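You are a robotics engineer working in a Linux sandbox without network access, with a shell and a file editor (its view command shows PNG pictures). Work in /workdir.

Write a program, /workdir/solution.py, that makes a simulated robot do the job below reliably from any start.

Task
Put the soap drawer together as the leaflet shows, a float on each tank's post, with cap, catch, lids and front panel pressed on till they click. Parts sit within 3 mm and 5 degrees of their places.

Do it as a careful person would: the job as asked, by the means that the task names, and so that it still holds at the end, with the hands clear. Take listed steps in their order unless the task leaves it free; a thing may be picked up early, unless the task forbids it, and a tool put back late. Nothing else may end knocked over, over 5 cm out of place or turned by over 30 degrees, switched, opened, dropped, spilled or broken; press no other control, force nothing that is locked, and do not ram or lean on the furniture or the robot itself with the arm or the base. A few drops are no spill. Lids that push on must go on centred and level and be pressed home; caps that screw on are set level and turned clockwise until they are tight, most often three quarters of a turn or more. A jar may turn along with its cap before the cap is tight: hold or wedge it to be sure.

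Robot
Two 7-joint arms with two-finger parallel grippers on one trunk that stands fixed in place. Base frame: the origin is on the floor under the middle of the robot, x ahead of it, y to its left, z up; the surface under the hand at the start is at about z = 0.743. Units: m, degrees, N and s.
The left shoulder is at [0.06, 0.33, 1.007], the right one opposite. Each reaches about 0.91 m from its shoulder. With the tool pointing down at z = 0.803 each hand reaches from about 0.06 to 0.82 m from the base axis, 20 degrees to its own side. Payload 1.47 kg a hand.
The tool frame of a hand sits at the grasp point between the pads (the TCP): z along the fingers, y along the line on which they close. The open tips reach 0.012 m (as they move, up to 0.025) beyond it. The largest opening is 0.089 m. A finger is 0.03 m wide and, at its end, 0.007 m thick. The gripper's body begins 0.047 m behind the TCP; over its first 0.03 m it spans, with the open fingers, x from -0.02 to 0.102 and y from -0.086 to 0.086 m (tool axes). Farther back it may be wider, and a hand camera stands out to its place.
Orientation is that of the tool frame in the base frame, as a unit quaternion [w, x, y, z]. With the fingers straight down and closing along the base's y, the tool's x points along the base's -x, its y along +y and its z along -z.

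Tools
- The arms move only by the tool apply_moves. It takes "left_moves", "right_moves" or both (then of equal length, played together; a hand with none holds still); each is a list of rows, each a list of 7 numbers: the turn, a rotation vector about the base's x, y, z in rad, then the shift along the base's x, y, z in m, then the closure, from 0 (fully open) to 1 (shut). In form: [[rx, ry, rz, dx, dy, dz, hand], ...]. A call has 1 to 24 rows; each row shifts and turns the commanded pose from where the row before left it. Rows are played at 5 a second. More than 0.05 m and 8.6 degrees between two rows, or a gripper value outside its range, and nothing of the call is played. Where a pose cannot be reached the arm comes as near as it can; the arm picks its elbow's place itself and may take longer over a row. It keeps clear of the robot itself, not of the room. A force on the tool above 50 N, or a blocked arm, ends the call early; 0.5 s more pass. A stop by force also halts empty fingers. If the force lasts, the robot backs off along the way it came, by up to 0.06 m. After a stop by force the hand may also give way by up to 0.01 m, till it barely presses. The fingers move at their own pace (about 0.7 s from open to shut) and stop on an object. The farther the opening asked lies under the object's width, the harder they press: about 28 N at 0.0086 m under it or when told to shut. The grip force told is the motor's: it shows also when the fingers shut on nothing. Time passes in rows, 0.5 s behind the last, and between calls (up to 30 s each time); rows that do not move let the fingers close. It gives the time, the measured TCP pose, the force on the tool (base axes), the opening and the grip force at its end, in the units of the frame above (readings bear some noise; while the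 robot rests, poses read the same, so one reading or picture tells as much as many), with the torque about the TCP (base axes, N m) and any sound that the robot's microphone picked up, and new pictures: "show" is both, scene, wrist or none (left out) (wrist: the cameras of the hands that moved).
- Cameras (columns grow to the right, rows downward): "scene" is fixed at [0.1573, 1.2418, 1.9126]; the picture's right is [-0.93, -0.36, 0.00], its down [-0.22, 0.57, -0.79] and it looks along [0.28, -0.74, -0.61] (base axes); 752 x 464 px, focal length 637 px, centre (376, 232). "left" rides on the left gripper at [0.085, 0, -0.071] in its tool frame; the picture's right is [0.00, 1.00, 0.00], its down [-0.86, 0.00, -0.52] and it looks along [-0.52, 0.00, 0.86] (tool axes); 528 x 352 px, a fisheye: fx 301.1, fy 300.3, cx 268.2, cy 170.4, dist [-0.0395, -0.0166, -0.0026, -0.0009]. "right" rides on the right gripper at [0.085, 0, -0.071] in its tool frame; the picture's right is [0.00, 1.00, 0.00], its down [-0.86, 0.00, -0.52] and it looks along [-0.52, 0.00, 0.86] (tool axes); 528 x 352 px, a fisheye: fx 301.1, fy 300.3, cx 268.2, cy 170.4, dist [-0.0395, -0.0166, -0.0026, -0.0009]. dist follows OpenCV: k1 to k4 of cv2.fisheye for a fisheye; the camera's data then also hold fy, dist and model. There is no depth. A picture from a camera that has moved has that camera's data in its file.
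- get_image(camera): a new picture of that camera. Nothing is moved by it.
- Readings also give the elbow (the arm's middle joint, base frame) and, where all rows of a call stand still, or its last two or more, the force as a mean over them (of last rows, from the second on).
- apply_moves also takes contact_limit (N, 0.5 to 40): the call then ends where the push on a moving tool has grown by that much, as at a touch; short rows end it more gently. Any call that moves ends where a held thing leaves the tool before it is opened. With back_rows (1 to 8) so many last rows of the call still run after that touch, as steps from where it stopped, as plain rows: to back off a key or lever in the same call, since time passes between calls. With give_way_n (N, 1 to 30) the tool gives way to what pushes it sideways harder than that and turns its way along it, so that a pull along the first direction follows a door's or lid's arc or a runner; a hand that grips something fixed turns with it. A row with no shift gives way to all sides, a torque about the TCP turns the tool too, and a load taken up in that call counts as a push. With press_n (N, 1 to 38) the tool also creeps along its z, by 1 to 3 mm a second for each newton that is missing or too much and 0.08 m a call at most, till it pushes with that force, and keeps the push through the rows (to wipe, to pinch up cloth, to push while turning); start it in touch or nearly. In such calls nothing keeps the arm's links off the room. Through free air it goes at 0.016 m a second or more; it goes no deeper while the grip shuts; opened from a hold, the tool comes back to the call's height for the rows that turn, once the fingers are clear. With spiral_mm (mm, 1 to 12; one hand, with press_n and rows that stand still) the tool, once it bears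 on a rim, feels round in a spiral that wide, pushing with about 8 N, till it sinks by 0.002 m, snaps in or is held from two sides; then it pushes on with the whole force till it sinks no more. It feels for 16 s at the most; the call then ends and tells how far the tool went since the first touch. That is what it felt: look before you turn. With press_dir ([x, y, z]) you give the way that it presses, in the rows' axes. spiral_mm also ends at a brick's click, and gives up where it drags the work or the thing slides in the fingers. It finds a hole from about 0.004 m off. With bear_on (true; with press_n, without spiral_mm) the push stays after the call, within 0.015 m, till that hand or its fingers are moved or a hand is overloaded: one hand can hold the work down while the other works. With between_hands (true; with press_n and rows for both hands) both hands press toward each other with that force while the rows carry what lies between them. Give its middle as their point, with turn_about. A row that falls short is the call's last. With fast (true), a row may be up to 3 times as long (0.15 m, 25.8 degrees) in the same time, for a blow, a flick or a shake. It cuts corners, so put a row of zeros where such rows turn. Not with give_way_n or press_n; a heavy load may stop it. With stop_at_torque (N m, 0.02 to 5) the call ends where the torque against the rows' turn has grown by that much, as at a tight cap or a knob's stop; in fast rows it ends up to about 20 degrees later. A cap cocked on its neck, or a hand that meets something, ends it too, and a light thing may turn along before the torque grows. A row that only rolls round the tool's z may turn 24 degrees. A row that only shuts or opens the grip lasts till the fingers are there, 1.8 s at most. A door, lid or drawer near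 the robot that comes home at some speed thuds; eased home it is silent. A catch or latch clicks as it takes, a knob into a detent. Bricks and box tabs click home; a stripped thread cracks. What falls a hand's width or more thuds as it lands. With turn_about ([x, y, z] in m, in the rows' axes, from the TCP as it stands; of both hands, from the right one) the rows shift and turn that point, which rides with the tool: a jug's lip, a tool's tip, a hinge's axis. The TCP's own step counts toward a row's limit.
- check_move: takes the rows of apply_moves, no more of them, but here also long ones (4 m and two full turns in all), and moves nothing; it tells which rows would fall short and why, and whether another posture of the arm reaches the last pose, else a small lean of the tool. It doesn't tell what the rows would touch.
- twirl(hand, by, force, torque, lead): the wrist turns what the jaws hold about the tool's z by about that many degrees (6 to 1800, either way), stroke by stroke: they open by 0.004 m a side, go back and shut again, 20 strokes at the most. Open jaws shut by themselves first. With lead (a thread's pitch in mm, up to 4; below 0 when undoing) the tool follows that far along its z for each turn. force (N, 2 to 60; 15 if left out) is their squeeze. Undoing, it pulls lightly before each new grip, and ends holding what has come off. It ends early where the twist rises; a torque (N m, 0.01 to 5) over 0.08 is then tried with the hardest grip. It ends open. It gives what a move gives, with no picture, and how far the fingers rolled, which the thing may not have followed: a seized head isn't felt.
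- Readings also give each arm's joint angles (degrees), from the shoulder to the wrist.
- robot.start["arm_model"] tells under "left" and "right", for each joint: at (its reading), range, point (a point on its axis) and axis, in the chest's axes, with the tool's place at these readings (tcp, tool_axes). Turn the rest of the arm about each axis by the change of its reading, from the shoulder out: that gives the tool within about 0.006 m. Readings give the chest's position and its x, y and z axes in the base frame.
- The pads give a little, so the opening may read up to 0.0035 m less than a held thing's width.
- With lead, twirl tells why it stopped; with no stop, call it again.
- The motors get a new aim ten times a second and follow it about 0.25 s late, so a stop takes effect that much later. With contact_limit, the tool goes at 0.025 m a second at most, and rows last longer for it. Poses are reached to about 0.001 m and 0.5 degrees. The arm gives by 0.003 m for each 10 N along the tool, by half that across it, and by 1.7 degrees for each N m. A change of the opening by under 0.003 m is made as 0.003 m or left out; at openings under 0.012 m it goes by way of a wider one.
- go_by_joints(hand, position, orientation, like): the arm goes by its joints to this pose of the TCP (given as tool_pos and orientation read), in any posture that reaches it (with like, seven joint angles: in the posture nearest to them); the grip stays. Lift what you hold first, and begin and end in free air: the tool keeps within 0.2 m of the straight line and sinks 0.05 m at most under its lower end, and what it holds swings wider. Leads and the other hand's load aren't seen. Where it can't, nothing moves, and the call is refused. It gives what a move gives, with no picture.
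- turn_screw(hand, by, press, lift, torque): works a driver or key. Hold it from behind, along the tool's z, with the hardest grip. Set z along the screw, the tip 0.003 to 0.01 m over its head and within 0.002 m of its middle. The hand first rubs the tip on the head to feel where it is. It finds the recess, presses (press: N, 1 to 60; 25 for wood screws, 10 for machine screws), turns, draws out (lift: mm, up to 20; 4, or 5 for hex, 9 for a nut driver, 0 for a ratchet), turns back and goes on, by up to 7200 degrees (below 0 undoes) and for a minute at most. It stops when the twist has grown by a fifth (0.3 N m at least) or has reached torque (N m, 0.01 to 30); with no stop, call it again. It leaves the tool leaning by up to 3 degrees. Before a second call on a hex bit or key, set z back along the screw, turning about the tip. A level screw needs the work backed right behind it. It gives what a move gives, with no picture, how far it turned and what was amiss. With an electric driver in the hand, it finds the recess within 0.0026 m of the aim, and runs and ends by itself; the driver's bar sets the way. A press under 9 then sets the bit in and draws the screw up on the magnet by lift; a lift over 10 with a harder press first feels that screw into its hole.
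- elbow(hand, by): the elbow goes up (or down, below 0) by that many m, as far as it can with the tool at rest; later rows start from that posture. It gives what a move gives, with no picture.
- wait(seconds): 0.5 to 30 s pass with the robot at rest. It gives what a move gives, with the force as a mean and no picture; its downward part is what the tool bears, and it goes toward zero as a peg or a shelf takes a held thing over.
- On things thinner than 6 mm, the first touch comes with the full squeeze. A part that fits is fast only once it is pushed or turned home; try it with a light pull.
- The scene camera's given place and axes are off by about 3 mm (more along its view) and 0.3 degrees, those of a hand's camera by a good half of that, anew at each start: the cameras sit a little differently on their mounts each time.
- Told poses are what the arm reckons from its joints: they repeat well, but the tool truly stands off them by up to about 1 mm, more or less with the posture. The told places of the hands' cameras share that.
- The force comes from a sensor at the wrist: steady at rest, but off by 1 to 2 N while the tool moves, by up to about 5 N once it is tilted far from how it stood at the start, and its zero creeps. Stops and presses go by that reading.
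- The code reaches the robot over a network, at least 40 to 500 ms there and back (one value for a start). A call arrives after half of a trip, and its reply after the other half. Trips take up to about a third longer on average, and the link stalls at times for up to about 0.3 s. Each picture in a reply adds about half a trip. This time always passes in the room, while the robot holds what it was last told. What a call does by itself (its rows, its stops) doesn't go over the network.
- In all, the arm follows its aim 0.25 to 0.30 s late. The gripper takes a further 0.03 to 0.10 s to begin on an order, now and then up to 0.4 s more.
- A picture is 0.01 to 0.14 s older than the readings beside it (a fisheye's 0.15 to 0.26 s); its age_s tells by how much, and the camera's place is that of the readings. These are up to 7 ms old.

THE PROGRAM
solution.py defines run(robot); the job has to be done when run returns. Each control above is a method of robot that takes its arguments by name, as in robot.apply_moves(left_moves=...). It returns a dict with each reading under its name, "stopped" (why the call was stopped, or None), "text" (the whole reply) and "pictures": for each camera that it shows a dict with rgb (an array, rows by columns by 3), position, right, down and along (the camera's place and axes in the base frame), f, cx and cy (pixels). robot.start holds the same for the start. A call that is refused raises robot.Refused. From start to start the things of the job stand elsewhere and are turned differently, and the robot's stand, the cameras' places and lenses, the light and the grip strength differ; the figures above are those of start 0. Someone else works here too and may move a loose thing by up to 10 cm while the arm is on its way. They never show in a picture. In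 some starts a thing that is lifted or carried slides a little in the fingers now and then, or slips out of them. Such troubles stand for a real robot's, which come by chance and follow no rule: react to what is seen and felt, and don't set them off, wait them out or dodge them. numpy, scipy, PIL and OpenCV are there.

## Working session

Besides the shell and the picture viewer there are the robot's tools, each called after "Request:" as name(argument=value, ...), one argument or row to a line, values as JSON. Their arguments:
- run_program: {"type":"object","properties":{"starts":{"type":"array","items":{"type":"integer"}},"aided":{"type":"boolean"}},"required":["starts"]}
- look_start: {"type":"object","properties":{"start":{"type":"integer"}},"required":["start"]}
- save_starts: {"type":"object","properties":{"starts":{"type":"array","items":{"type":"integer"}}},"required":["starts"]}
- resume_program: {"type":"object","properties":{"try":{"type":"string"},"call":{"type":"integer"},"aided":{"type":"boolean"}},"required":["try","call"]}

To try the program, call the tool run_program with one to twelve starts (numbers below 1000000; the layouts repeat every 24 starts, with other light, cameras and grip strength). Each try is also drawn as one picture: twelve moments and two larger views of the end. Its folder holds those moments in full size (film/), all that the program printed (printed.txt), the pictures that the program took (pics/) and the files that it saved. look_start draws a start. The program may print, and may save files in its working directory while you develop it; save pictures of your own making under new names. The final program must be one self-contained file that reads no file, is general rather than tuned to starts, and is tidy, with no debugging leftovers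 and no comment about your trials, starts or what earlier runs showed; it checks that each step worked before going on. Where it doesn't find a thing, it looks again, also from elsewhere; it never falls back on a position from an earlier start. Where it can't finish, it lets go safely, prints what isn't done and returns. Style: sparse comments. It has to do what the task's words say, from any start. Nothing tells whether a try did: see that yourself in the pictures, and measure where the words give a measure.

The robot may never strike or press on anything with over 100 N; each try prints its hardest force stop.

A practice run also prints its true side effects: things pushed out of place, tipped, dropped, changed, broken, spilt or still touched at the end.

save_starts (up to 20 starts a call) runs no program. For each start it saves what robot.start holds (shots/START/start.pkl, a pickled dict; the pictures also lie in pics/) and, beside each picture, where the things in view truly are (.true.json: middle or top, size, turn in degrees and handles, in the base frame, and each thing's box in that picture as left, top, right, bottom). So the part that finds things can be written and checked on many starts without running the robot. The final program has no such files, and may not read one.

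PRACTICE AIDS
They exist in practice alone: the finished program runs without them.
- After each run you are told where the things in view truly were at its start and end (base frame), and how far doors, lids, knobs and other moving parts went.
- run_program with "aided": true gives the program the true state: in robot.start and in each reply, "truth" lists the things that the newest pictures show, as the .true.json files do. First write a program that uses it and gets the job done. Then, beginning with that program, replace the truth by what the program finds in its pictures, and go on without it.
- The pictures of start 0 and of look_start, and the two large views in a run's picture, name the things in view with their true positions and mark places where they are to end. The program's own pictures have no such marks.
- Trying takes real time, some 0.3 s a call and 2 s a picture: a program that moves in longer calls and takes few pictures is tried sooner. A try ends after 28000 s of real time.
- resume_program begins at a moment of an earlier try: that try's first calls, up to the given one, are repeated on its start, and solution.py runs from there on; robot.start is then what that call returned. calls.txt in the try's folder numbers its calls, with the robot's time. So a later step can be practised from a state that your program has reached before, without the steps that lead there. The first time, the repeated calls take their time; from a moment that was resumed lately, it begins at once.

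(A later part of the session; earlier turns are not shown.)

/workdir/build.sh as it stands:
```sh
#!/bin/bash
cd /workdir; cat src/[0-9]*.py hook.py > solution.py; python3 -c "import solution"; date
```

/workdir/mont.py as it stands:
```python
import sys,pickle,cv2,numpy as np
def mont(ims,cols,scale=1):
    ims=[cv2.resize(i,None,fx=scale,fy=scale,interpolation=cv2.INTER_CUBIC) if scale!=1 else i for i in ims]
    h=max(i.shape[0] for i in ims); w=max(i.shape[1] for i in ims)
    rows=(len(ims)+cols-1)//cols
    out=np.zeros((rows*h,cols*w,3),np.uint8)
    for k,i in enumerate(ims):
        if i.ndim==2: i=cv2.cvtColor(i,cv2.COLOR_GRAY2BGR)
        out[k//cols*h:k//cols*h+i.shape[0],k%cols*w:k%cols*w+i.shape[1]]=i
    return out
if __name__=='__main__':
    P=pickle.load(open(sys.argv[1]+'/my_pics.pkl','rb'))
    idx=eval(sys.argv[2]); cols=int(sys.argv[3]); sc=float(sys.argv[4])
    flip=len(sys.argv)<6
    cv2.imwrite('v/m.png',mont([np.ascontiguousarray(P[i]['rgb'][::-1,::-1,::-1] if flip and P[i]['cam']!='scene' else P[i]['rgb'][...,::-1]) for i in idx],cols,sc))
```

```bash
cd /workdir && ./build.sh && cat t_plan.py dev.py ed.py lg.sh && time python3 t_plan.py "range(24)" 2>&1 | tail -40
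```

```text
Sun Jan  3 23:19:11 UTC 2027
from dev import *
import layouts
def world(n):
    th=layouts.things(n); table=th['soap drawer']['foot_top_z'][0]-MAT
    named={'drawer':Thing('drawer',DRAWER,'white')}
    for name,kind,colour,base,place,way in STEPS: named[name]=Thing(name,kind,colour,named[base],place,way)
    fl=sorted([u for k,u in th.items() if k.startswith('tank float')],key=lambda u:-u['centre'][1])
    if abs(wrap(th['soap drawer']['yaw']+90))>90: fl=fl[::-1]
    for t in named.values():
        u=fl.pop(0) if t.kind is FLOAT else th[TRUE[t.name]]
        T=shift(*u['centre'])@turn('z',u['yaw'])@turn('x',u['tilt'])@shift(*-t.kind.solid.centre)
        t.pose=t.kind.grounded(T,table+(MAT if t.kind is DRAWER else SLOT_FLOOR if t.kind is FLAP else 0))
    st=named['stand']=Thing('stand',STAND,'wood'); f=named['powder flap'].pose; st.pose=shift(f[0,3],f[1,3],table)@turn('z',heading(f))
    return named,table
if __name__=='__main__':
  for k in (CAP,CATCH,FLAP,TANK,FLOAT,LID,PANEL): t0=time.time(); print(len(grips_for(k).cost),round(grips_for(k).cost.min(),1),round(time.time()-t0,1),end='; ')
  print()
  for n in eval(sys.argv[1]):
    named,table=world(n); out=[]; t0=time.time()
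    for step in STEPS:
        t=named[step[0]]; relief=Relief([o for o in named.values() if o is not t],table); p=Plan(t,relief,named['drawer'])
        out.append('NONE' if p.cost==np.inf else f"{p.cost:.1f}{p.hand[0]}{'' if p.air is None else 'H'}{'' if p.seats else 'T'} {180-lean(t.pose@p.stance@p.grip.tools):.0f}/{180-lean(p.goal@p.last_grip.tools):.0f} w{p.grip.width*1000:.0f}"); t.pose=t.seat
    print(n,'|'.join(o.ljust(15) for o in out),round(time.time()-t0))
import glob,pickle,sys,time
for _f in sorted(glob.glob('/workdir/src/[0-9]*.py')): exec(compile(open(_f).read(),_f,'exec'))
from mont import mont
def note(*a): pass
TRUE={'drawer':'soap drawer','siphon cap':'siphon cap','release catch':'release catch','powder flap':'powder flap','blue tank':'blue detergent tank','pink tank':'pink softener tank','float of the blue tank':'tank float','float of the pink tank':'tank float','blue lid':'blue tank lid','pink lid':'pink tank lid','front panel':'drawer front panel','leaflet':'leaflet'}
def err(t,truths,T=None):
    T=t.pose if T is None else T
    c=carry(T,t.kind.solid.centre); cand=[u for u in truths if u['name']==TRUE[t.name]]
    if not cand: return ''
    u=min(cand,key=lambda u:np.linalg.norm(c-u['centre'])); per=360/len(t.kind.same)
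    return f"{((c-u['centre'])*1000).round(1)} {((heading(T)-u['yaw']+per/2)%per-per/2)*(per>20):.1f} tilt {lean(T):.0f}/{u['tilt']}"
def overlay(v,things,sc=1,crop=False):
    im=cv2.resize(np.ascontiguousarray(v.picture['rgb'][...,::-1]),None,fx=sc,fy=sc,interpolation=cv2.INTER_CUBIC)
    for t in things:
        if t.pose is None: continue
        P=carry(t.pose,t.kind.solid.outline(carry(inv(t.pose),v.eye))[0]); P=P[v.sees(P,[o for o in things if o is not t and o.pose is not None])]
        uv=np.round((v.project(P)+0.5)*sc-0.5).astype(int); im[uv[:,1],uv[:,0]]=(0,0,255) if t.colour not in('pink','orange') else (0,255,0)
    return im
COL={'pink':(180,100,255),'blue':(255,80,0),'teal':(180,180,0),'green':(0,220,0),'yellow':(0,255,255),'orange':(0,110,255),'white':(200,200,200)}
def masks(v):
    im=v.mask('lit')[...,None]*np.array([30,30,30.])
    for k,c in COL.items(): im=im+v.mask(k)[...,None]*np.array(c)
    return im.clip(0,255).astype(np.uint8)
def load(f):
    P=pickle.load(open(f+'/my_pics.pkl','rb')); cams={h:Camera() for h in HANDS}
    views=[View(p,cams[p['cam']],[(fingers_solid(round(p.get('gap',0.089),3)),p['tool'] if hasattr(p['tool'],'shape') else pose(*p['tool'][::-1]))],[]) if p['cam']!='scene' else None for p in P]
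    for c in cams.values(): c.balance([v for v in views if v and v.camera is c][:3])
    return views
def rec(run):
    f=glob.glob(f'/workdir/runs/{run}*/rec.pkl')[0]
    P,C=pickle.load(open(f,'rb')); cams={h:Camera() for h in HANDS}
    for h in HANDS: cams[h].mount,cams[h].white=C[h]
    return [View(p,cams[p['cam']],[(fingers_solid(round(p['gap'],3)),p['tool']),(hand_solid(round(p['other'][0],3)),p['other'][1])],world_at(type('V',(),{'picture':p})).known()) for p in P]
class _R: start={}
def world_at(v):
    b=Job(_R); p=v.picture; b.table=p['table']; b.by={t.name:t for t in [b.drawer,b.leaflet,b.stand]+b.parts}
    for n,T in p['poses'].items(): b.by[n].pose=T
    for n in p['mounted']: b.by[n].mounted=True
    if p['load']:
        b.load,b.holder=b.by[p['load'][0]],p['load'][1]; b.grip=Grips.__new__(Grips); b.grip.__dict__.update(p['load'][2])
    return b
def sheet(views,out,sc=1,cols=2,ov=True):
    ims=[]
    for v in views:
        im=overlay(v,world_at(v).known() if ov else [],sc); cv2.putText(im,str(v.picture['call']),(5,20),0,0.6,(0,255,255),2); ims.append(im)
    while len(ims)%cols: ims.append(0*ims[0])
    cv2.imwrite(out,np.vstack([np.hstack(ims[i:i+cols]) for i in range(0,len(ims),cols)]))
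def ed(f,*pairs):
    s=open(f).read()
    for a,b in zip(pairs[::2],pairs[1::2]):
        assert s.count(a)==1,(s.count(a),a)
        s=s.replace(a,b)
    open(f,'w').write(s)
#!/bin/bash
sed -E "s/\"(left|right) joints allow a turn about the tool's z of\": \[[^]]*\],? ?//; s/ t: [0-9.]+\|.*//; s/'stopped in row.*//; s/stopped in row [0-9]+ \((left|right) hand\): //; s/the force on the tool changed by as much as was asked[^{]*/TOUCH /" $1 | grep -v -E '>  \{\}$' | cut -c1-200
2224 0.0 0.5; 15520 0.0 0.5; 14064 0.0 0.8; 19026 0.0 4.8; 3078 0.0 0.1; 5616 0.0 0.4; 12680 0.0 0.9; 
0 4.9r 30/45 w16 |1.6l 22/22 w24 |0.1r 8/8 w6    |0.3l 0/0 w49   |0.3r 0/0 w49   |1.6l 0/0 w28   |1.6r 0/0 w28   |0.0r 0/0 w32   |1.1l 8/8 w32   |1.7l 16/0 w20   7
1 4.6r 45/30 w16 |2.4lT 0/0 w24  |0.0r 3/0 w6    |0.3l 0/0 w49   |0.3r 0/0 w49   |1.0l 0/0 w28   |1.0r 0/0 w28   |0.5r 8/8 w32   |0.5l 8/8 w32   |1.0l 8/0 w20    6
2 1.9r 15/15 w16 |0.5l 8/8 w24   |0.1r 8/8 w6    |3.9l 15/15 w2  |0.3r 0/0 w49   |3.9r 15/15 w28 |1.0l 0/0 w28   |2.3r 15/15 w32 |0.0l 0/0 w32   |1.7l 16/0 w20   6
3 2.0r 15/15 w16 |1.7l 15/15 w26 |0.0r 3/0 w6    |1.1l 15/15 w49 |0.3r 0/0 w49   |1.6l 0/0 w28   |1.0r 0/0 w28   |0.7r 8/8 w32   |0.0l 0/0 w32   |1.0l 8/0 w20    6
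4 0.9r 0/0 w16   |3.4l 30/30 w26 |0.3r 15/15 w6  |0.3l 0/0 w49   |0.3r 0/0 w49   |1.0l 0/0 w28   |1.0r 0/0 w28   |0.0r 0/0 w32   |0.6l 8/8 w32   |0.1l 0/0 w20    7
5 4.5rH 8/0 w23  |0.6l 8/8 w26   |0.7r 23/22 w6  |0.3l 0/0 w49   |0.3l 0/0 w49   |1.6l 0/0 w28   |2.7l 8/8 w28   |0.0l 0/0 w32   |0.0l 0/0 w32   |1.0l 8/0 w20    7
6 4.6rH 15/15 w23|2.0l 15/15 w26 |0.0r 3/0 w6    |0.3l 0/0 w49   |0.3r 0/0 w49   |1.6l 0/0 w28   |1.0r 0/0 w28   |0.0r 0/0 w32   |0.0l 0/0 w32   |0.1l 0/0 w20    7
7 2.7r 22/22 w16 |0.4l 0/0 w24   |0.1r 8/8 w6    |0.6l 8/8 w49   |0.5r 8/8 w49   |1.6r 0/0 w28   |1.6l 0/0 w28   |0.2r 0/0 w32   |0.0l 0/0 w32   |9.8lT 8/0 w20   7
8 4.3r 30/30 w16 |1.0l 15/15 w26 |0.3r 15/15 w6  |0.3l 0/0 w49   |0.3r 0/0 w49   |1.8l 0/0 w28   |2.5r 7/8 w28   |1.3r 15/15 w32 |0.0l 0/0 w32   |0.1l 0/0 w20    6
9 1.0r 0/0 w16   |0.5l 8/7 w26   |1.0r 15/15 w6  |4.2l 22/22 w2  |0.3r 0/0 w49   |3.6r 22/22 w28 |1.6l 0/0 w28   |2.4r 15/15 w32 |0.0l 0/0 w32   |4.0l 33/7 w20   6
10 2.7r 22/22 w16 |0.4l 0/0 w26   |0.1r 8/8 w6    |0.3l 0/0 w49   |0.3l 0/0 w49   |1.6r 0/0 w28   |1.6l 0/0 w28   |0.0r 0/0 w32   |0.0l 0/0 w32   |0.1l 0/0 w20    7
11 1.9r 15/15 w16 |4.5l 30/30 w26 |0.1r 8/8 w6    |0.3l 0/0 w49   |0.3r 0/0 w49   |2.2l 7/8 w28   |1.7r 0/0 w28   |0.6r 8/8 w32   |0.8l 8/8 w32   |2.3l 18/8 w20   5
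12 3.1r 22/22 w16 |0.9l 8/8 w26   |1.9r 18/15 w28 |0.3l 0/0 w49   |0.3l 0/0 w49   |1.6l 0/0 w28   |2.2r 7/8 w28   |1.2l 15/15 w32 |0.0l 0/0 w32   |0.1l 0/0 w20    6
13 2.6r 15/15 w16 |0.8l 15/15 w24 |0.1r 8/8 w6    |0.3l 0/0 w49   |0.4r 8/8 w49   |1.0l 0/0 w28   |4.6r 22/22 w28 |0.0r 0/0 w32   |0.7l 8/8 w32   |0.2l 0/0 w20    6
14 2.7r 22/22 w16 |2.8l 30/30 w26 |2.3r 18/15 w28 |0.3l 0/0 w49   |0.3r 0/0 w49   |1.8l 0/0 w28   |1.3r 0/0 w28   |0.6r 8/8 w32   |0.5l 8/8 w32   |4.8lH 0/0 w70   5
15 1.9r 15/15 w16 |1.1l 15/15 w26 |0.0r 3/0 w6    |0.3l 0/0 w49   |0.3l 0/0 w49   |1.6l 0/0 w28   |1.8r 0/0 w28   |0.6r 8/8 w32   |0.0l 0/0 w32   |0.8l 15/15 w20  6
16 4.8rH 17/0 w23 |0.4l 0/0 w26   |0.2r 8/8 w6    |0.6l 8/8 w49   |0.4l 8/8 w49   |1.0r 0/0 w28   |1.7l 0/0 w28   |0.0r 0/0 w32   |0.0l 0/0 w32   |0.1l 0/0 w20    7
17 1.9r 15/15 w16 |1.6l 15/15 w26 |0.0r 3/0 w6    |0.3l 0/0 w49   |0.3l 0/0 w49   |1.0l 0/0 w28   |1.0r 0/0 w28   |0.0r 0/0 w32   |0.0l 0/0 w32   |0.8l 8/8 w20    6
18 5.7r 30/45 w16 |1.7l 22/23 w26 |1.3r 30/30 w6  |0.3l 0/0 w49   |0.3r 0/0 w49   |1.1l 0/0 w28   |1.2r 0/0 w28   |0.9r 8/8 w32   |0.1l 0/0 w32   |0.1l 0/0 w20    6
19 3.5r 30/30 w16 |0.9l 15/15 w26 |0.5r 15/15 w6  |0.3l 0/0 w49   |0.3r 0/0 w49   |1.6l 0/0 w28   |2.4r 8/8 w28   |2.5r 30/30 w32 |0.0l 0/0 w32   |0.5l 8/8 w20    6
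20 4.8r 30/45 w16 |0.4l 0/0 w26   |0.0r 3/0 w6    |0.4l 8/8 w49   |0.3l 0/0 w49   |1.0r 0/0 w28   |1.6l 0/0 w28   |0.0r 0/0 w32   |0.0l 0/0 w32   |4.8l 32/22 w20  6
21 6.8rT 33/45 w16|0.5l 8/8 w26   |3.6rT 18/15 w28|0.3l 0/0 w49   |0.3l 0/0 w49   |1.0l 0/0 w28   |1.6l 0/0 w28   |0.9l 8/8 w32   |0.0l 0/0 w32   |0.2l 8/8 w20    7
22 4.1rH 23/0 w23 |0.8l 15/15 w24 |0.0r 3/0 w6    |0.3l 0/0 w49   |0.3r 0/0 w49   |1.9l 0/0 w28   |1.6r 0/0 w28   |0.0r 0/0 w32   |0.0l 0/0 w32   |0.1l 0/0 w20    7
23 6.4lH 22/15 w23|0.4l 0/0 w24   |4.1rT 26/22 w73|3.5l 0/0 w2    |0.4l 8/8 w49   |2.2l 8/8 w28   |1.6l 0/0 w28   |0.0l 0/0 w32   |0.0l 0/0 w32   |5.9lHT 8/0 w70  7
real	2m38.964s
user	2m33.747s
sys	0m5.391s
```

Request:
run_program(
  starts=[0,10,7,9,20,14,23,2,21,1,11,16],
  aided=true,
)

```text
start 0: the program ran to its end; ended at 684 s after 343 calls; force stops 0; side effects: none; picture: runs/010_start0/film.png
truly, at the start (base frame, m): soap drawer middle [0.609, -0.055, 0.77], turned -58.0 degrees; blue detergent tank middle [0.636, 0.146, 0.772], turned 90.0 degrees; tank float middle [0.628, 0.309, 0.752], turned 104.0 degrees; pink softener tank middle [0.56, -0.249, 0.772], turned -104.0 degrees; tank float middle [0.406, -0.329, 0.752], turned 111.0 degrees; powder flap middle [0.763, -0.446, 0.777], turned -66.0 degrees; blue tank lid middle [0.545, -0.338, 0.754], turned -84.0 degrees; pink tank lid middle [0.583, 0.246, 0.754], turned -101.0 degrees; siphon cap middle [0.706, -0.349, 0.761], turned -133.0 degrees; release catch middle [0.73, 0.274, 0.753], turned 102.0 degrees; drawer front panel middle [0.796, 0.209, 0.778], turned -100.0 degrees; slotted rest middle [0.761, -0.446, 0.751], turned -66.0 degrees
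truly, at the end (base frame, m): soap drawer middle [0.606, -0.046, 0.77], turned -57.0 degrees; blue detergent tank middle [0.569, 0.006, 0.779], turned -57.0 degrees; pink softener tank middle [0.639, -0.102, 0.779], turned -57.0 degrees; powder flap middle [0.6, -0.051, 0.78], turned 123.0 degrees; blue tank lid middle [0.564, 0.003, 0.813], turned -57.0 degrees; pink tank lid middle [0.634, -0.106, 0.813], turned 123.0 degrees; siphon cap middle [0.671, -0.005, 0.776], turned -74.0 degrees; release catch middle [0.724, -0.053, 0.792], turned -57.0 degrees; drawer front panel middle [0.522, -0.101, 0.786], turned -57.0 degrees; slotted rest middle [0.761, -0.446, 0.751], turned -66.0 degrees; trinket dish middle [0.92, -0.636, 0.755], turned -108.0 degrees
Trying again: the fingers missed the release catch.
Trying again: the release catch is not where it was.
Trying again: the pink tank is not where it was.

start 10: the program ran to its end; ended at 566 s after 281 calls; force stops 0; side effects: none; picture: runs/010_start10/film.png
truly, at the start (base frame, m): soap drawer middle [0.591, 0.143, 0.759], turned 1.0 degrees; blue detergent tank middle [0.555, 0.311, 0.761], turned -84.0 degrees; tank float middle [0.536, 0.509, 0.741], turned 115.0 degrees; pink softener tank middle [0.511, -0.067, 0.761], turned -117.0 degrees; tank float middle [0.587, -0.273, 0.741], turned 59.0 degrees; powder flap middle [0.723, -0.212, 0.766], turned -82.0 degrees; blue tank lid middle [0.531, -0.194, 0.743], turned -89.0 degrees; pink tank lid middle [0.512, 0.41, 0.743], turned -84.0 degrees; siphon cap middle [0.706, -0.108, 0.758], turned 86.0 degrees; release catch middle [0.65, 0.413, 0.742], turned -112.0 degrees; drawer front panel middle [0.723, 0.374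, 0.767], turned -93.0 degrees; slotted rest middle [0.721, -0.213, 0.74], turned -82.0 degrees
truly, at the end (base frame, m): soap drawer middle [0.59, 0.143, 0.759], turned 1.0 degrees; blue detergent tank middle [0.525, 0.139, 0.768], turned 1.0 degrees; pink softener tank middle [0.655, 0.141, 0.768], turned 1.0 degrees; powder flap middle [0.59, 0.135, 0.769], turned -179.0 degrees; blue tank lid middle [0.525, 0.133, 0.802], turned 1.0 degrees; pink tank lid middle [0.655, 0.135, 0.802], turned -179.0 degrees; siphon cap middle [0.589, 0.22, 0.765], turned 38.0 degrees; release catch middle [0.658, 0.24, 0.781], turned 1.0 degrees; drawer front panel middle [0.592, 0.043, 0.775], turned 1.0 degrees; pillar candle middle [0.947, 0.646, 0.791], turned -78.0 degrees; trinket dish middle [0.939, -0.434, 0.744], turned -102.0 degrees; slotted rest middle [0.722, -0.212, 0.74], turned -82.0 degrees

start 7: the program ran to its end; ended at 509 s after 274 calls; force stops 0; side effects: none; picture: runs/010_start7/film.png
truly, at the start (base frame, m): soap drawer middle [0.658, -0.009, 0.771], turned 86.0 degrees; blue detergent tank middle [0.651, 0.189, 0.773], turned -84.0 degrees; tank float middle [0.526, 0.37, 0.753], turned -44.0 degrees; pink softener tank middle [0.631, -0.196, 0.773], turned -83.0 degrees; tank float middle [0.634, -0.262, 0.753], turned 103.0 degrees; powder flap middle [0.764, -0.394, 0.778], turned -51.0 degrees; blue tank lid middle [0.749, -0.276, 0.755], turned -82.0 degrees; pink tank lid middle [0.579, 0.269, 0.755], turned -97.0 degrees; siphon cap middle [0.813, -0.198, 0.77], turned 82.0 degrees; release catch middle [0.713, 0.395, 0.754], turned 26.0 degrees; drawer front panel middle [0.775, 0.353, 0.779], turned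 -87.0 degrees
truly, at the end (base frame, m): soap drawer middle [0.658, -0.009, 0.771], turned 86.0 degrees; blue detergent tank middle [0.656, -0.075, 0.78], turned 86.0 degrees; pink softener tank middle [0.665, 0.055, 0.78], turned 86.0 degrees; powder flap middle [0.665, -0.009, 0.781], turned 86.0 degrees; blue tank lid middle [0.662, -0.075, 0.814], turned -94.0 degrees; pink tank lid middle [0.671, 0.055, 0.814], turned -94.0 degrees; siphon cap middle [0.581, -0.004, 0.777], turned -165.0 degrees; release catch middle [0.567, 0.067, 0.793], turned -94.0 degrees; drawer front panel middle [0.758, -0.016, 0.787], turned 86.0 degrees; slotted rest middle [0.762, -0.396, 0.752], turned -52.0 degrees; pillar candle middle [0.962, 0.595, 0.803], turned -72.0 degrees

start 9: the program ran to its end; ended at 588 s after 262 calls; force stops 0; side effects: none; picture: runs/010_start9/film.png
truly, at the start (base frame, m): soap drawer middle [0.695, -0.027, 0.759], turned 168.0 degrees; blue detergent tank middle [0.662, 0.184, 0.761], turned -100.0 degrees; tank float middle [0.727, 0.385, 0.741], turned 96.0 degrees; pink softener tank middle [0.619, -0.204, 0.761], turned -93.0 degrees; tank float middle [0.493, -0.382, 0.741], turned -16.0 degrees; powder flap middle [0.777, -0.417, 0.766], turned -86.0 degrees; blue tank lid middle [0.619, -0.293, 0.743], turned -81.0 degrees; pink tank lid middle [0.704, 0.27, 0.743], turned -110.0 degrees; siphon cap middle [0.749, -0.288, 0.758], turned 81.0 degrees; release catch middle [0.589, 0.303, 0.742], turned 121.0 degrees; drawer front panel middle [0.866, 0.23, 0.767], turned -86.0 degrees
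truly, at the end (base frame, m): soap drawer middle [0.695, -0.027, 0.759], turned 168.0 degrees; blue detergent tank middle [0.662, 0.184, 0.761], turned -100.0 degrees; tank float middle [0.727, 0.385, 0.741], turned 96.0 degrees; pink softener tank middle [0.619, -0.204, 0.761], turned -93.0 degrees; tank float middle [0.493, -0.382, 0.741], turned -16.0 degrees; powder flap middle [0.836, -0.482, 0.735], turned -94.0 degrees; blue tank lid middle [0.619, -0.293, 0.743], turned -81.0 degrees; pink tank lid middle [0.704, 0.27, 0.743], turned -110.0 degrees; siphon cap middle [0.678, -0.102, 0.765], turned 79.0 degrees; release catch middle [0.606, -0.105, 0.781], turned 167.0 degrees; drawer front panel middle [0.866, 0.23, 0.767], turned -86.0 degrees; slotted rest middle [0.767, -0.416, 0.74], turned -97.0 degrees
Trying again: the powder flap slipped out of the fingers.
Not done: the powder flap is not fitted.
Not done: the blue tank is not fitted.
Not done: the pink tank is not fitted.
Not done: the float of the blue tank is not fitted.
Not done: the float of the pink tank is not fitted.
Not done: the blue lid is not fitted.
Not done: the pink lid is not fitted.
Not done: the front panel is not fitted.

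start 20: the program ran to its end; ended at 556 s after 284 calls; force stops 0; side effects: none; picture: runs/010_start20/film.png
truly, at the start (base frame, m): soap drawer middle [0.639, 0.002, 0.768], turned 95.0 degrees; blue detergent tank middle [0.639, 0.206, 0.77], turned -77.0 degrees; tank float middle [0.503, 0.257, 0.75], turned 102.0 degrees; pink softener tank middle [0.557, -0.162, 0.77], turned -84.0 degrees; tank float middle [0.631, -0.366, 0.75], turned 10.0 degrees; powder flap middle [0.702, -0.388, 0.775], turned -93.0 degrees; blue tank lid middle [0.591, -0.248, 0.752], turned -94.0 degrees; pink tank lid middle [0.642, 0.307, 0.752], turned -86.0 degrees; siphon cap middle [0.769, -0.198, 0.759], turned -116.0 degrees; release catch middle [0.671, 0.409, 0.751], turned 140.0 degrees; drawer front panel middle [0.79, 0.254, 0.776], turned -80.0 degrees; slotted rest middle [0.7, -0.388, 0.749], turned -93.0 degrees
truly, at the end (base frame, m): soap drawer middle [0.639, 0.006, 0.768], turned 94.0 degrees; blue detergent tank middle [0.647, -0.059, 0.777], turned 94.0 degrees; pink softener tank middle [0.637, 0.071, 0.777], turned 95.0 degrees; powder flap middle [0.647, 0.007, 0.778], turned -86.0 degrees; blue tank lid middle [0.653, -0.058, 0.811], turned 94.0 degrees; pink tank lid middle [0.643, 0.072, 0.811], turned -85.0 degrees; siphon cap middle [0.562, 0.0, 0.774], turned 63.0 degrees; release catch middle [0.538, 0.068, 0.79], turned 94.0 degrees; drawer front panel middle [0.739, 0.014, 0.784], turned 94.0 degrees; slotted rest middle [0.7, -0.388, 0.749], turned -93.0 degrees; pillar candle middle [0.968, 0.555, 0.801], turned -78.0 degrees

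start 14: the program ran to its end; ended at 622 s after 293 calls; force stops 0; side effects: none; picture: runs/010_start14/film.png
truly, at the start (base frame, m): soap drawer middle [0.657, 0.019, 0.763], turned -83.0 degrees; blue detergent tank middle [0.552, 0.199, 0.765], turned -84.0 degrees; tank float middle [0.453, 0.283, 0.745], turned 71.0 degrees; pink softener tank middle [0.569, -0.173, 0.765], turned -102.0 degrees; tank float middle [0.71, -0.358, 0.745], turned 108.0 degrees; powder flap middle [0.835, -0.313, 0.77], turned -103.0 degrees; blue tank lid middle [0.628, -0.283, 0.747], turned -63.0 degrees; pink tank lid middle [0.602, 0.286, 0.747], turned -80.0 degrees; siphon cap middle [0.794, -0.202, 0.762], turned 95.0 degrees; release catch middle [0.616, 0.397, 0.746], turned 150.0 degrees; drawer front panel middle [0.755, 0.347, 0.746], turned -79.0 degrees
truly, at the end (base frame, m): soap drawer middle [0.655, 0.024, 0.763], turned -83.0 degrees; blue detergent tank middle [0.643, 0.088, 0.772], turned -83.0 degrees; pink softener tank middle [0.661, -0.042, 0.772], turned -83.0 degrees; blue tank lid middle [0.637, 0.087, 0.806], turned -83.0 degrees; pink tank lid middle [0.655, -0.042, 0.806], turned -83.0 degrees; siphon cap middle [0.731, 0.034, 0.769], turned 71.0 degrees; release catch middle [0.758, -0.033, 0.785], turned -83.0 degrees; drawer front panel middle [0.555, 0.011, 0.779], turned -82.0 degrees; pillar candle middle [0.94, 0.585, 0.795], turned -71.0 degrees

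start 23: the program ran to its end; ended at 758 s after 349 calls; force stops 0; side effects: none; picture: runs/010_start23/film.png
truly, at the start (base frame, m): soap drawer middle [0.579, 0.265, 0.764], turned 76.0 degrees; blue detergent tank middle [0.546, 0.458, 0.766], turned -72.0 degrees; tank float middle [0.571, 0.625, 0.746], turned 88.0 degrees; pink softener tank middle [0.605, 0.068, 0.766], turned -78.0 degrees; tank float middle [0.633, -0.113, 0.746], turned 96.0 degrees; powder flap middle [0.801, -0.083, 0.771], turned -87.0 degrees; blue tank lid middle [0.64, -0.011, 0.748], turned -87.0 degrees; pink tank lid middle [0.519, 0.555, 0.748], turned -88.0 degrees; siphon cap middle [0.762, 0.097, 0.755], turned 13.0 degrees; release catch middle [0.549, 0.671, 0.747], turned -103.0 degrees; drawer front panel middle [0.709, 0.576, 0.747], turned -121.0 degrees
truly, at the end (base frame, m): soap drawer middle [0.578, 0.266, 0.764], turned 77.0 degrees; blue detergent tank middle [0.566, 0.202, 0.773], turned 77.0 degrees; pink softener tank middle [0.595, 0.329, 0.773], turned 78.0 degrees; powder flap middle [0.586, 0.264, 0.774], turned -103.0 degrees; blue tank lid middle [0.572, 0.2, 0.807], turned -103.0 degrees; pink tank lid middle [0.601, 0.328, 0.807], turned -102.0 degrees; siphon cap middle [0.503, 0.283, 0.77], turned -76.0 degrees; release catch middle [0.5, 0.355, 0.786], turned 77.0 degrees; drawer front panel middle [0.676, 0.244, 0.78], turned 77.0 degrees; pillar candle middle [0.885, 0.852, 0.796], turned -71.0 degrees
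Trying again: the powder flap is not where it was.

start 2: the program ran to its end; ended at 614 s after 271 calls; force stops 0; side effects: none; picture: runs/010_start2/film.png
truly, at the start (base frame, m): soap drawer middle [0.683, -0.009, 0.768], turned 174.0 degrees; blue detergent tank middle [0.609, 0.18, 0.77], turned -93.0 degrees; tank float middle [0.665, 0.362, 0.75], turned 81.0 degrees; pink softener tank middle [0.677, -0.208, 0.77], turned -92.0 degrees; tank float middle [0.534, -0.251, 0.75], turned 63.0 degrees; powder flap middle [0.678, -0.376, 0.775], turned -81.0 degrees; blue tank lid middle [0.657, -0.277, 0.752], turned -88.0 degrees; pink tank lid middle [0.691, 0.296, 0.752], turned -97.0 degrees; siphon cap middle [0.781, -0.28, 0.767], turned 100.0 degrees; release catch middle [0.72, 0.412, 0.751], turned -93.0 degrees; drawer front panel middle [0.818, 0.317, 0.776], turned -93.0 degrees
truly, at the end (base frame, m): soap drawer middle [0.684, -0.008, 0.768], turned 173.0 degrees; blue detergent tank middle [0.749, -0.012, 0.777], turned 173.0 degrees; pink softener tank middle [0.619, 0.003, 0.777], turned 173.0 degrees; powder flap middle [0.685, 0.0, 0.778], turned 173.0 degrees; blue tank lid middle [0.75, -0.006, 0.811], turned -7.0 degrees; pink tank lid middle [0.62, 0.009, 0.811], turned 173.0 degrees; siphon cap middle [0.675, -0.084, 0.774], turned -27.0 degrees; release catch middle [0.603, -0.094, 0.79], turned 174.0 degrees; drawer front panel middle [0.696, 0.092, 0.784], turned 173.0 degrees; slotted rest middle [0.678, -0.376, 0.749], turned -81.0 degrees

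start 21: the program ran to its end; ended at 740 s after 270 calls; force stops 0; side effects: none; picture: runs/010_start21/film.png
truly, at the start (base frame, m): soap drawer middle [0.652, 0.207, 0.766], turned -97.0 degrees; blue detergent tank middle [0.507, 0.405, 0.768], turned -88.0 degrees; tank float middle [0.411, 0.554, 0.748], turned 73.0 degrees; pink softener tank middle [0.595, 0.019, 0.768], turned -92.0 degrees; tank float middle [0.499, -0.171, 0.748], turned 48.0 degrees; powder flap middle [0.796, -0.122, 0.773], turned -90.0 degrees; blue tank lid middle [0.662, -0.081, 0.75], turned -91.0 degrees; pink tank lid middle [0.58, 0.5, 0.75], turned -84.0 degrees; siphon cap middle [0.81, 0.049, 0.757], turned -28.0 degrees; release catch middle [0.632, 0.628, 0.749], turned -87.0 degrees; drawer front panel middle [0.72, 0.547, 0.774], turned -103.0 degrees
truly, at the end (base frame, m): soap drawer middle [0.652, 0.207, 0.766], turned -97.0 degrees; blue detergent tank middle [0.507, 0.405, 0.768], turned -88.0 degrees; tank float middle [0.411, 0.554, 0.748], turned 73.0 degrees; pink softener tank middle [0.595, 0.019, 0.768], turned -92.0 degrees; tank float middle [0.499, -0.171, 0.748], turned 48.0 degrees; powder flap middle [0.456, -0.078, 0.742], turned 30.0 degrees; blue tank lid middle [0.662, -0.081, 0.75], turned -91.0 degrees; pink tank lid middle [0.58, 0.5, 0.75], turned -84.0 degrees; siphon cap middle [0.728, 0.198, 0.772], turned 78.0 degrees; release catch middle [0.738, 0.126, 0.788], turned -97.0 degrees; drawer front panel middle [0.72, 0.547, 0.774], turned -103.0 degrees; pillar candle middle [0.922, 0.784, 0.799], turned -74.0 degrees
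Trying again: the powder flap is not where it was.
Not done: the powder flap is not fitted.
Not done: the blue tank is not fitted.
Not done: the pink tank is not fitted.
Not done: the float of the blue tank is not fitted.
Not done: the float of the pink tank is not fitted.
Not done: the blue lid is not fitted.
Not done: the pink lid is not fitted.
Not done: the front panel is not fitted.

start 1: the program ran to its end; ended at 1046 s after 443 calls; force stops 0; side effects: none; picture: runs/010_start1/film.png
truly, at the start (base frame, m): soap drawer middle [0.644, 0.003, 0.774], turned -90.0 degrees; blue detergent tank middle [0.587, 0.177, 0.776], turned -92.0 degrees; tank float middle [0.715, 0.314, 0.756], turned 82.0 degrees; pink softener tank middle [0.55, -0.186, 0.776], turned -93.0 degrees; tank float middle [0.483, -0.388, 0.756], turned -120.0 degrees; powder flap middle [0.647, -0.418, 0.781], turned -107.0 degrees; blue tank lid middle [0.509, -0.286, 0.758], turned -99.0 degrees; pink tank lid middle [0.582, 0.261, 0.758], turned -97.0 degrees; siphon cap middle [0.744, -0.206, 0.766], turned -35.0 degrees; release catch middle [0.65, 0.326, 0.757], turned -95.0 degrees; drawer front panel middle [0.771, 0.262, 0.782], turned -94.0 degrees; slotted rest middle [0.645, -0.417, 0.755], turned -107.0 degrees
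truly, at the end (base frame, m): soap drawer middle [0.643, 0.003, 0.774], turned -90.0 degrees; blue detergent tank middle [0.587, 0.177, 0.776], turned -92.0 degrees; pink softener tank middle [0.55, -0.186, 0.776], turned -93.0 degrees; tank float middle [0.483, -0.388, 0.756], turned -120.0 degrees; powder flap middle [0.492, -0.016, 0.75], turned -90.0 degrees; blue tank lid middle [0.509, -0.286, 0.758], turned -99.0 degrees; pink tank lid middle [0.582, 0.261, 0.758], turned -97.0 degrees; siphon cap middle [0.72, 0.002, 0.78], turned 102.0 degrees; release catch middle [0.738, -0.068, 0.796], turned -90.0 degrees; drawer front panel middle [0.771, 0.262, 0.782], turned -94.0 degrees; slotted rest middle [0.646, -0.418, 0.755], turned -107.0 degrees; trinket dish middle [0.953, -0.56, 0.759], turned -106.0 degrees
Trying again: the powder flap did not go in.
Not done: the powder flap is not fitted.
Not done: the blue tank is not fitted.
Not done: the pink tank is not fitted.
Not done: the float of the blue tank is not fitted.
Not done: the float of the pink tank is not fitted.
Not done: the blue lid is not fitted.
Not done: the pink lid is not fitted.
Not done: the front panel is not fitted.

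start 11: the program ran to its end; ended at 1027 s after 406 calls; force stops 0; side effects: none; picture: runs/010_start11/film.png
truly, at the start (base frame, m): soap drawer middle [0.665, -0.025, 0.773], turned -96.0 degrees; blue detergent tank middle [0.604, 0.166, 0.775], turned -74.0 degrees; tank float middle [0.588, 0.408, 0.755], turned -77.0 degrees; pink softener tank middle [0.576, -0.198, 0.775], turned -101.0 degrees; tank float middle [0.466, -0.349, 0.755], turned 2.0 degrees; powder flap middle [0.758, -0.394, 0.78], turned -83.0 degrees; blue tank lid middle [0.591, -0.283, 0.757], turned -103.0 degrees; pink tank lid middle [0.685, 0.263, 0.757], turned 93.0 degrees; siphon cap middle [0.74, -0.208, 0.772], turned 89.0 degrees; release catch middle [0.733, 0.356, 0.756], turned -112.0 degrees; drawer front panel middle [0.832, 0.259, 0.781], turned -85.0 degrees
truly, at the end (base frame, m): soap drawer middle [0.656, -0.018, 0.773], turned -98.0 degrees; blue detergent tank middle [0.662, 0.047, 0.782], turned -98.0 degrees; pink softener tank middle [0.644, -0.082, 0.782], turned -98.0 degrees; powder flap middle [0.648, -0.017, 0.783], turned 82.0 degrees; blue tank lid middle [0.656, 0.047, 0.816], turned -98.0 degrees; pink tank lid middle [0.638, -0.081, 0.816], turned 83.0 degrees; siphon cap middle [0.733, -0.028, 0.779], turned 37.0 degrees; release catch middle [0.742, -0.1, 0.795], turned -97.0 degrees; drawer front panel middle [0.557, -0.005, 0.789], turned -98.0 degrees; slotted rest middle [0.757, -0.394, 0.754], turned -83.0 degrees; trinket dish middle [0.949, -0.597, 0.758], turned -108.0 degrees
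Trying again: the fingers missed the release catch.
Trying again: the release catch is not where it was.
Trying again: the float of the pink tank slipped out of the fingers.
Trying again: the float of the pink tank is not where it was seen.
Trying again: the float of the pink tank is not where it was seen.
Trying again: the float of the pink tank has shifted.
Trying again: the float of the pink tank is not where it was seen.
Trying again: the float of the pink tank is not where it was.
Trying again: the pink lid slipped out of the fingers.

start 16: the program ran to its end; ended at 605 s after 295 calls; force stops 0; side effects: none; picture: runs/010_start16/film.png
truly, at the start (base frame, m): soap drawer middle [0.55, 0.175, 0.766], turned 95.0 degrees; blue detergent tank middle [0.466, 0.373, 0.768], turned -85.0 degrees; tank float middle [0.444, 0.466, 0.748], turned -129.0 degrees; pink softener tank middle [0.541, 0.022, 0.768], turned -87.0 degrees; tank float middle [0.521, -0.179, 0.748], turned 84.0 degrees; powder flap middle [0.667, -0.217, 0.773], turned -87.0 degrees; blue tank lid middle [0.662, -0.121, 0.75], turned -90.0 degrees; pink tank lid middle [0.561, 0.462, 0.75], turned -102.0 degrees; siphon cap middle [0.657, -0.018, 0.757], turned 131.0 degrees; release catch middle [0.59, 0.563, 0.749], turned -113.0 degrees; drawer front panel middle [0.702, 0.442, 0.774], turned -89.0 degrees; slotted rest middle [0.665, -0.217, 0.747], turned -87.0 degrees; leaflet middle [0.865, 0.264, 0.871], turned -84.0 degrees
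truly, at the end (base frame, m): soap drawer middle [0.544, 0.174, 0.766], turned 94.0 degrees; blue detergent tank middle [0.551, 0.109, 0.775], turned 94.0 degrees; pink softener tank middle [0.543, 0.239, 0.775], turned 93.0 degrees; powder flap middle [0.552, 0.174, 0.776], turned 94.0 degrees; blue tank lid middle [0.557, 0.109, 0.809], turned -86.0 degrees; pink tank lid middle [0.549, 0.239, 0.809], turned -87.0 degrees; siphon cap middle [0.467, 0.169, 0.772], turned 92.0 degrees; release catch middle [0.444, 0.238, 0.788], turned -84.0 degrees; drawer front panel middle [0.644, 0.18, 0.782], turned 94.0 degrees; slotted rest middle [0.669, -0.217, 0.747], turned -88.0 degrees; pillar candle middle [0.938, 0.734, 0.798], turned -78.0 degrees
Trying again: the fingers missed the release catch.
Trying again: the release catch is not where it was.
```

```bash
cd /workdir && for s in 9 21 1; do echo "== $s"; grep -v photo runs/010_start$s/log.txt | awk '/PLAN powder/{f=1} f' | cut -c1-190 | head -48; done
```

```text
== 9
 74 PLAN powder flap 1.79 right seat  tilts 8 8 w 28.00
 77 behind powder flap 0.89 64 1.90 3.50
 83 gap 28.10 28.00 [-0.3 0.4 0.5]
 85    > the held thing left the tool; the commanded pose is now the  
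 85 ## Trying again: the powder flap slipped out of the fingers.
 97 drawer 0.98 1366 [-0.4 -0.3 0.1] 0.04 [0.1 0.1]
 97 drag [6.0 -10.4 0]
 99 behind powder flap 0.95 103 1.07 0.52
103 tips 2.37 [-0.5 0.3 -1.0]
110 drawer 0.00 0 [0.0 0 0] 0.00 [50.0 50.0]
110 drag [-10.4 6.0 0]
112 behind powder flap 0.93 113 0.48 0.14
116 tips 2.78 [0.5 -0.4 -0.9]
123 drawer 0.00 0 [0.0 0 0] 0.00 [50.0 50.0]
123 drag [-12.0 0 0]
125 behind powder flap 0.94 104 0.41 0.38
129 tips 2.21 [0.8 -0.6 -0.8]
136 drawer 0.00 0 [0.0 0 0] 0.00 [50.0 50.0]
136 drag [11.6 -3.1 0]
138 behind powder flap 0.92 116 0.26 0.62
142 tips 2.08 [1.2 0.7 -1.3]
149 drawer 0.00 0 [0.0 0 0] 0.00 [50.0 50.0]
149 drag [-11.6 -3.1 0]
151 behind powder flap 0.94 111 0.85 0.15
155 tips 2.29 [1.1 0.6 -1.2]
162 drawer 0.00 0 [0.0 0 0] 0.00 [50.0 50.0]
162 drag [-10.4 6.0 0]
164 behind powder flap 0.94 116 0.61 0.32
168 tips 2.08 [0.5 -0.9 -1.1]
175 drawer 0.00 0 [0.0 0 0] 0.00 [50.0 50.0]
175 drag [3.1 11.6 0]
177 behind powder flap 0.91 114 0.21 0.44
181 tips 2.07 [-0.3 -0.6 -1.2]
188 drawer 0.00 0 [0.0 0 0] 0.00 [50.0 50.0]
188 drag [10.4 -6.0 0]
190 behind powder flap 0.94 106 1.10 0.60
194 tips 2.35 [-0.3 0.1 -1.1]
201 drawer 0.00 0 [0.0 0 0] 0.00 [50.0 50.0]
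201 drag [-11.6 -3.1 0]
203 behind powder flap 0.96 121 1.01 0.76
207 tips 2.08 [1.3 -0.2 -1.0]
214 drawer 0.00 0 [0.0 0 0] 0.00 [50.0 50.0]
214 drag [12.0 0 0]
216 behind powder flap 0.92 113 0.35 0.85
220 tips 2.07 [0.4 0 -1.4]
227 drawer 0.00 0 [0.0 0 0] 0.00 [50.0 50.0]
227 drag [8.5 8.5 0]
229 behind powder flap 0.91 117 0.55 0.22
== 21
 71 PLAN powder flap 4.06 right table  tilts 25 22 w 28.00
 74 behind powder flap 0.86 59 1.25 3.09
 80 gap 28.10 28.00 [0.0 0.2 0.2]
 83 load 1 0.79 23 0.93 23 70 [0.5 0.6]  [0.3 -0.3 0 0.2 -2.3 0.3] [0.8 -0.2 0.3 0.5 -3.1 0.3]
 88 PLAN powder flap 0.00 left seat  tilts 0 0 w 6.00
 91 behind powder flap 0.27 116 2.98 5.87
 91 ## Trying again: the powder flap is not where it was.
 95 drawer 0.00 0 [0.0 0 0] 0.00 [50.0 50.0]
 95 drag [12.0 0 0]
 97 behind powder flap 0.93 113 0.54 0.27
101 tips 0.02 [0.1 -0.3 -0.2]
110 drawer 0.94 175 [2.3 3.3 0.2] 0.20 [0.6 0.9]
110 drag [10.4 -6.0 0]
113 behind powder flap 0.94 113 0.34 0.16
117 tips 0.02 [-0.8 -0.2 -0.4]
125 drawer 0.95 181 [2.2 2.9 0.2] 0.03 [0.5 0.9]
125 drag [-12.0 0 0]
128 behind powder flap 0.93 112 0.28 0.24
132 tips 0.02 [0.4 0.4 -0.4]
140 drawer 0.96 96 [2.6 4.4 0.1] 0.03 [0.6 1.2]
140 drag [-8.5 -8.5 0]
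143 behind powder flap 0.93 113 0.35 0.16
147 tips 0.02 [-0.5 -0.2 -0.3]
155 drawer 0.95 86 [2.7 5.4 0.1] 0.01 [0.6 1.3]
155 drag [-11.6 -3.1 0]
158 behind powder flap 0.94 113 0.81 0.12
161 tips 0.02 [-0.4 -0.1 -0.3]
169 drawer 0.95 43 [2.4 1.8 0] 0.23 [0.8 2.2]
169 drag [10.4 -6.0 0]
172 behind powder flap 0.94 113 0.57 0.43
176 tips 0.02 [-0.3 0.5 0.1]
184 drawer 0.96 54 [2.0 2.4 0] 0.15 [0.7 1.4]
184 drag [3.1 11.6 0]
187 behind powder flap 0.94 113 1.00 0.48
191 tips 0.02 [0.3 -0.2 -0.5]
199 drawer 0.95 104 [2.5 4.7 0.1] 0.04 [0.6 1.3]
199 drag [11.6 -3.1 0]
202 behind powder flap 0.93 113 0.57 0.07
206 tips 0.02 [0.2 -0.3 -0.2]
214 drawer 0.97 69 [2.1 2.1 0] 0.07 [0.6 1.0]
214 drag [-8.5 -8.5 0]
217 behind powder flap 0.94 113 0.66 0.14
221 tips 0.02 [0.9 0 -0.3]
229 drawer 0.96 59 [2.4 2.8 0] 0.06 [0.7 1.3]
229 drag [10.4 6.0 0]
232 behind powder flap 0.94 112 0.77 0.27
236 tips 0.02 [-0.1 -0.4 -0.3]
244 drawer 0.96 66 [2.0 2.1 0] 0.09 [0.6 1.1]
== 1
 92 PLAN powder flap 0.01 right seat  tilts 3 0 w 6.00
 94 behind powder flap 0.84 108 0.68 1.16
100 gap 6.10 6.00 [-0.1 -0.2 0]
103 drawer 0.97 279 [0.2 0.4 0.2] 0.07 [0.1 0.1]
103 load 1 0.88 34 0.81 31 88 [1.9 1.9]  [0.1 0 0 0.2 0.2 0.2] [2.0 0 -3.5 0.3 11.2 0.1]
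103 TRUTH rel [0.2 -1.4 -0.8] drawer [0.5 0.1 0.9] yaw 0 tilt 3
108 sink [0 0.7 35.8] [0.0 -0.2 0.6]
113 sink [0.3 -1.0 35.8] [-0.1 -0.3 0.8]
118 sink [0.8 2.0 36.1] [-0.1 -0.2 1.0]
123 sink [0.5 -0.2 37.0] [-0.3 -0.1 0.1]
128 sink [-0.3 0.2 35.9] [-0.2 -0.2 1.0]
133 sink [0.5 -1.5 37.7] [-1.3 -0.1 0.5]
138 sink [-1.1 1.7 35.9] [-0.2 0.1 0.5]
140 sink [0.0 -2.5 35.1] [0.0 0.1 0]
145 sink [-0.1 0.3 36.5] [-0.4 0 0.2]
148 drawer 0.97 278 [-0.2 -0.1 0] 0.03 [0.1 0.1]
148 load 1 0.91 37 0.84 36 88 [1.5 1.6]  [-0.1 0 -0.1 0.1 0.2 0.1] [1.9 0 -2.5 0 4.5 0.1]
148 TRUTH rel [0 -1.4 -0.6] drawer [0.3 0 0.9] yaw -1 tilt 3
153 sink [0.2 0 36.4] [-0.3 -0.1 0.7]
158 sink [-0.4 -0.8 35.7] [-0.3 -0.1 0.9]
163 sink [0.1 0.5 36.2] [-0.2 -0.1 0.8]
168 sink [0.0 -0.1 36.1] [-0.3 -0.1 0.8]
173 sink [-1.1 0.9 35.9] [-0.1 0.1 0.6]
178 sink [0.4 -0.7 37.0] [-0.5 0 0.2]
183 sink [0.5 1.5 36.2] [-0.3 -0.1 0.9]
188 sink [-0.9 -0.5 35.6] [-0.1 -0.1 0.9]
193 sink [1.5 1.0 35.7] [-0.1 0 0.6]
196 drawer 0.98 284 [0 -0.1 0.1] 0.05 [0.1 0.1]
196 load 1 0.88 33 0.97 36 87 [1.2 1.3]  [0.2 0 0 0.1 0.1 0] [-1.7 0.1 0.7 0.3 5.4 0.1]
196 TRUTH rel [-0.2 -1.5 -0.7] drawer [0.3 -0.1 1.0] yaw 0 tilt 3
201 sink [-0.4 0.1 36.3] [-0.2 0 0.7]
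206 sink [-0.1 0.2 37.0] [-0.6 -0.2 0.2]
211 sink [-0.2 1.1 35.8] [-0.3 0.1 0.9]
216 sink [0.0 0.6 36.9] [-0.5 0 0.1]
221 sink [-0.5 0.8 35.5] [-0.2 0.4 0.7]
226 sink [-0.3 -0.6 37.2] [-0.7 0.1 -0.1]
231 sink [-0.4 1.0 35.5] [-0.2 0.3 0.7]
235 sink [-1.4 -1.2 35.2] [0.2 0.1 0.7]
240 sink [1.6 1.0 35.4] [0.1 0.2 0.4]
243 load 1 0.93 27 0.86 37 74 [3.2 4.9] SLID [0.1 0.2 0 0.2 0.2 0.2] [2.0 0.1 -5.8 0 2.8 0.1]
248 ## Trying again: the powder flap did not go in.
253 drawer 0.98 273 [0.7 0.2 0] 0.12 [0.3 0.1]
253 drag [-6.0 -10.4 0]
255 behind powder flap 0.94 112 1.18 0.20
259 tips 0.02 [1.2 0 0]
267 drawer 0.95 292 [-0.6 -0.4 -0.2] 0.31 [0.3 0.1]
267 drag [3.1 -11.6 0]
270 behind powder flap 0.94 112 0.93 0.11
```

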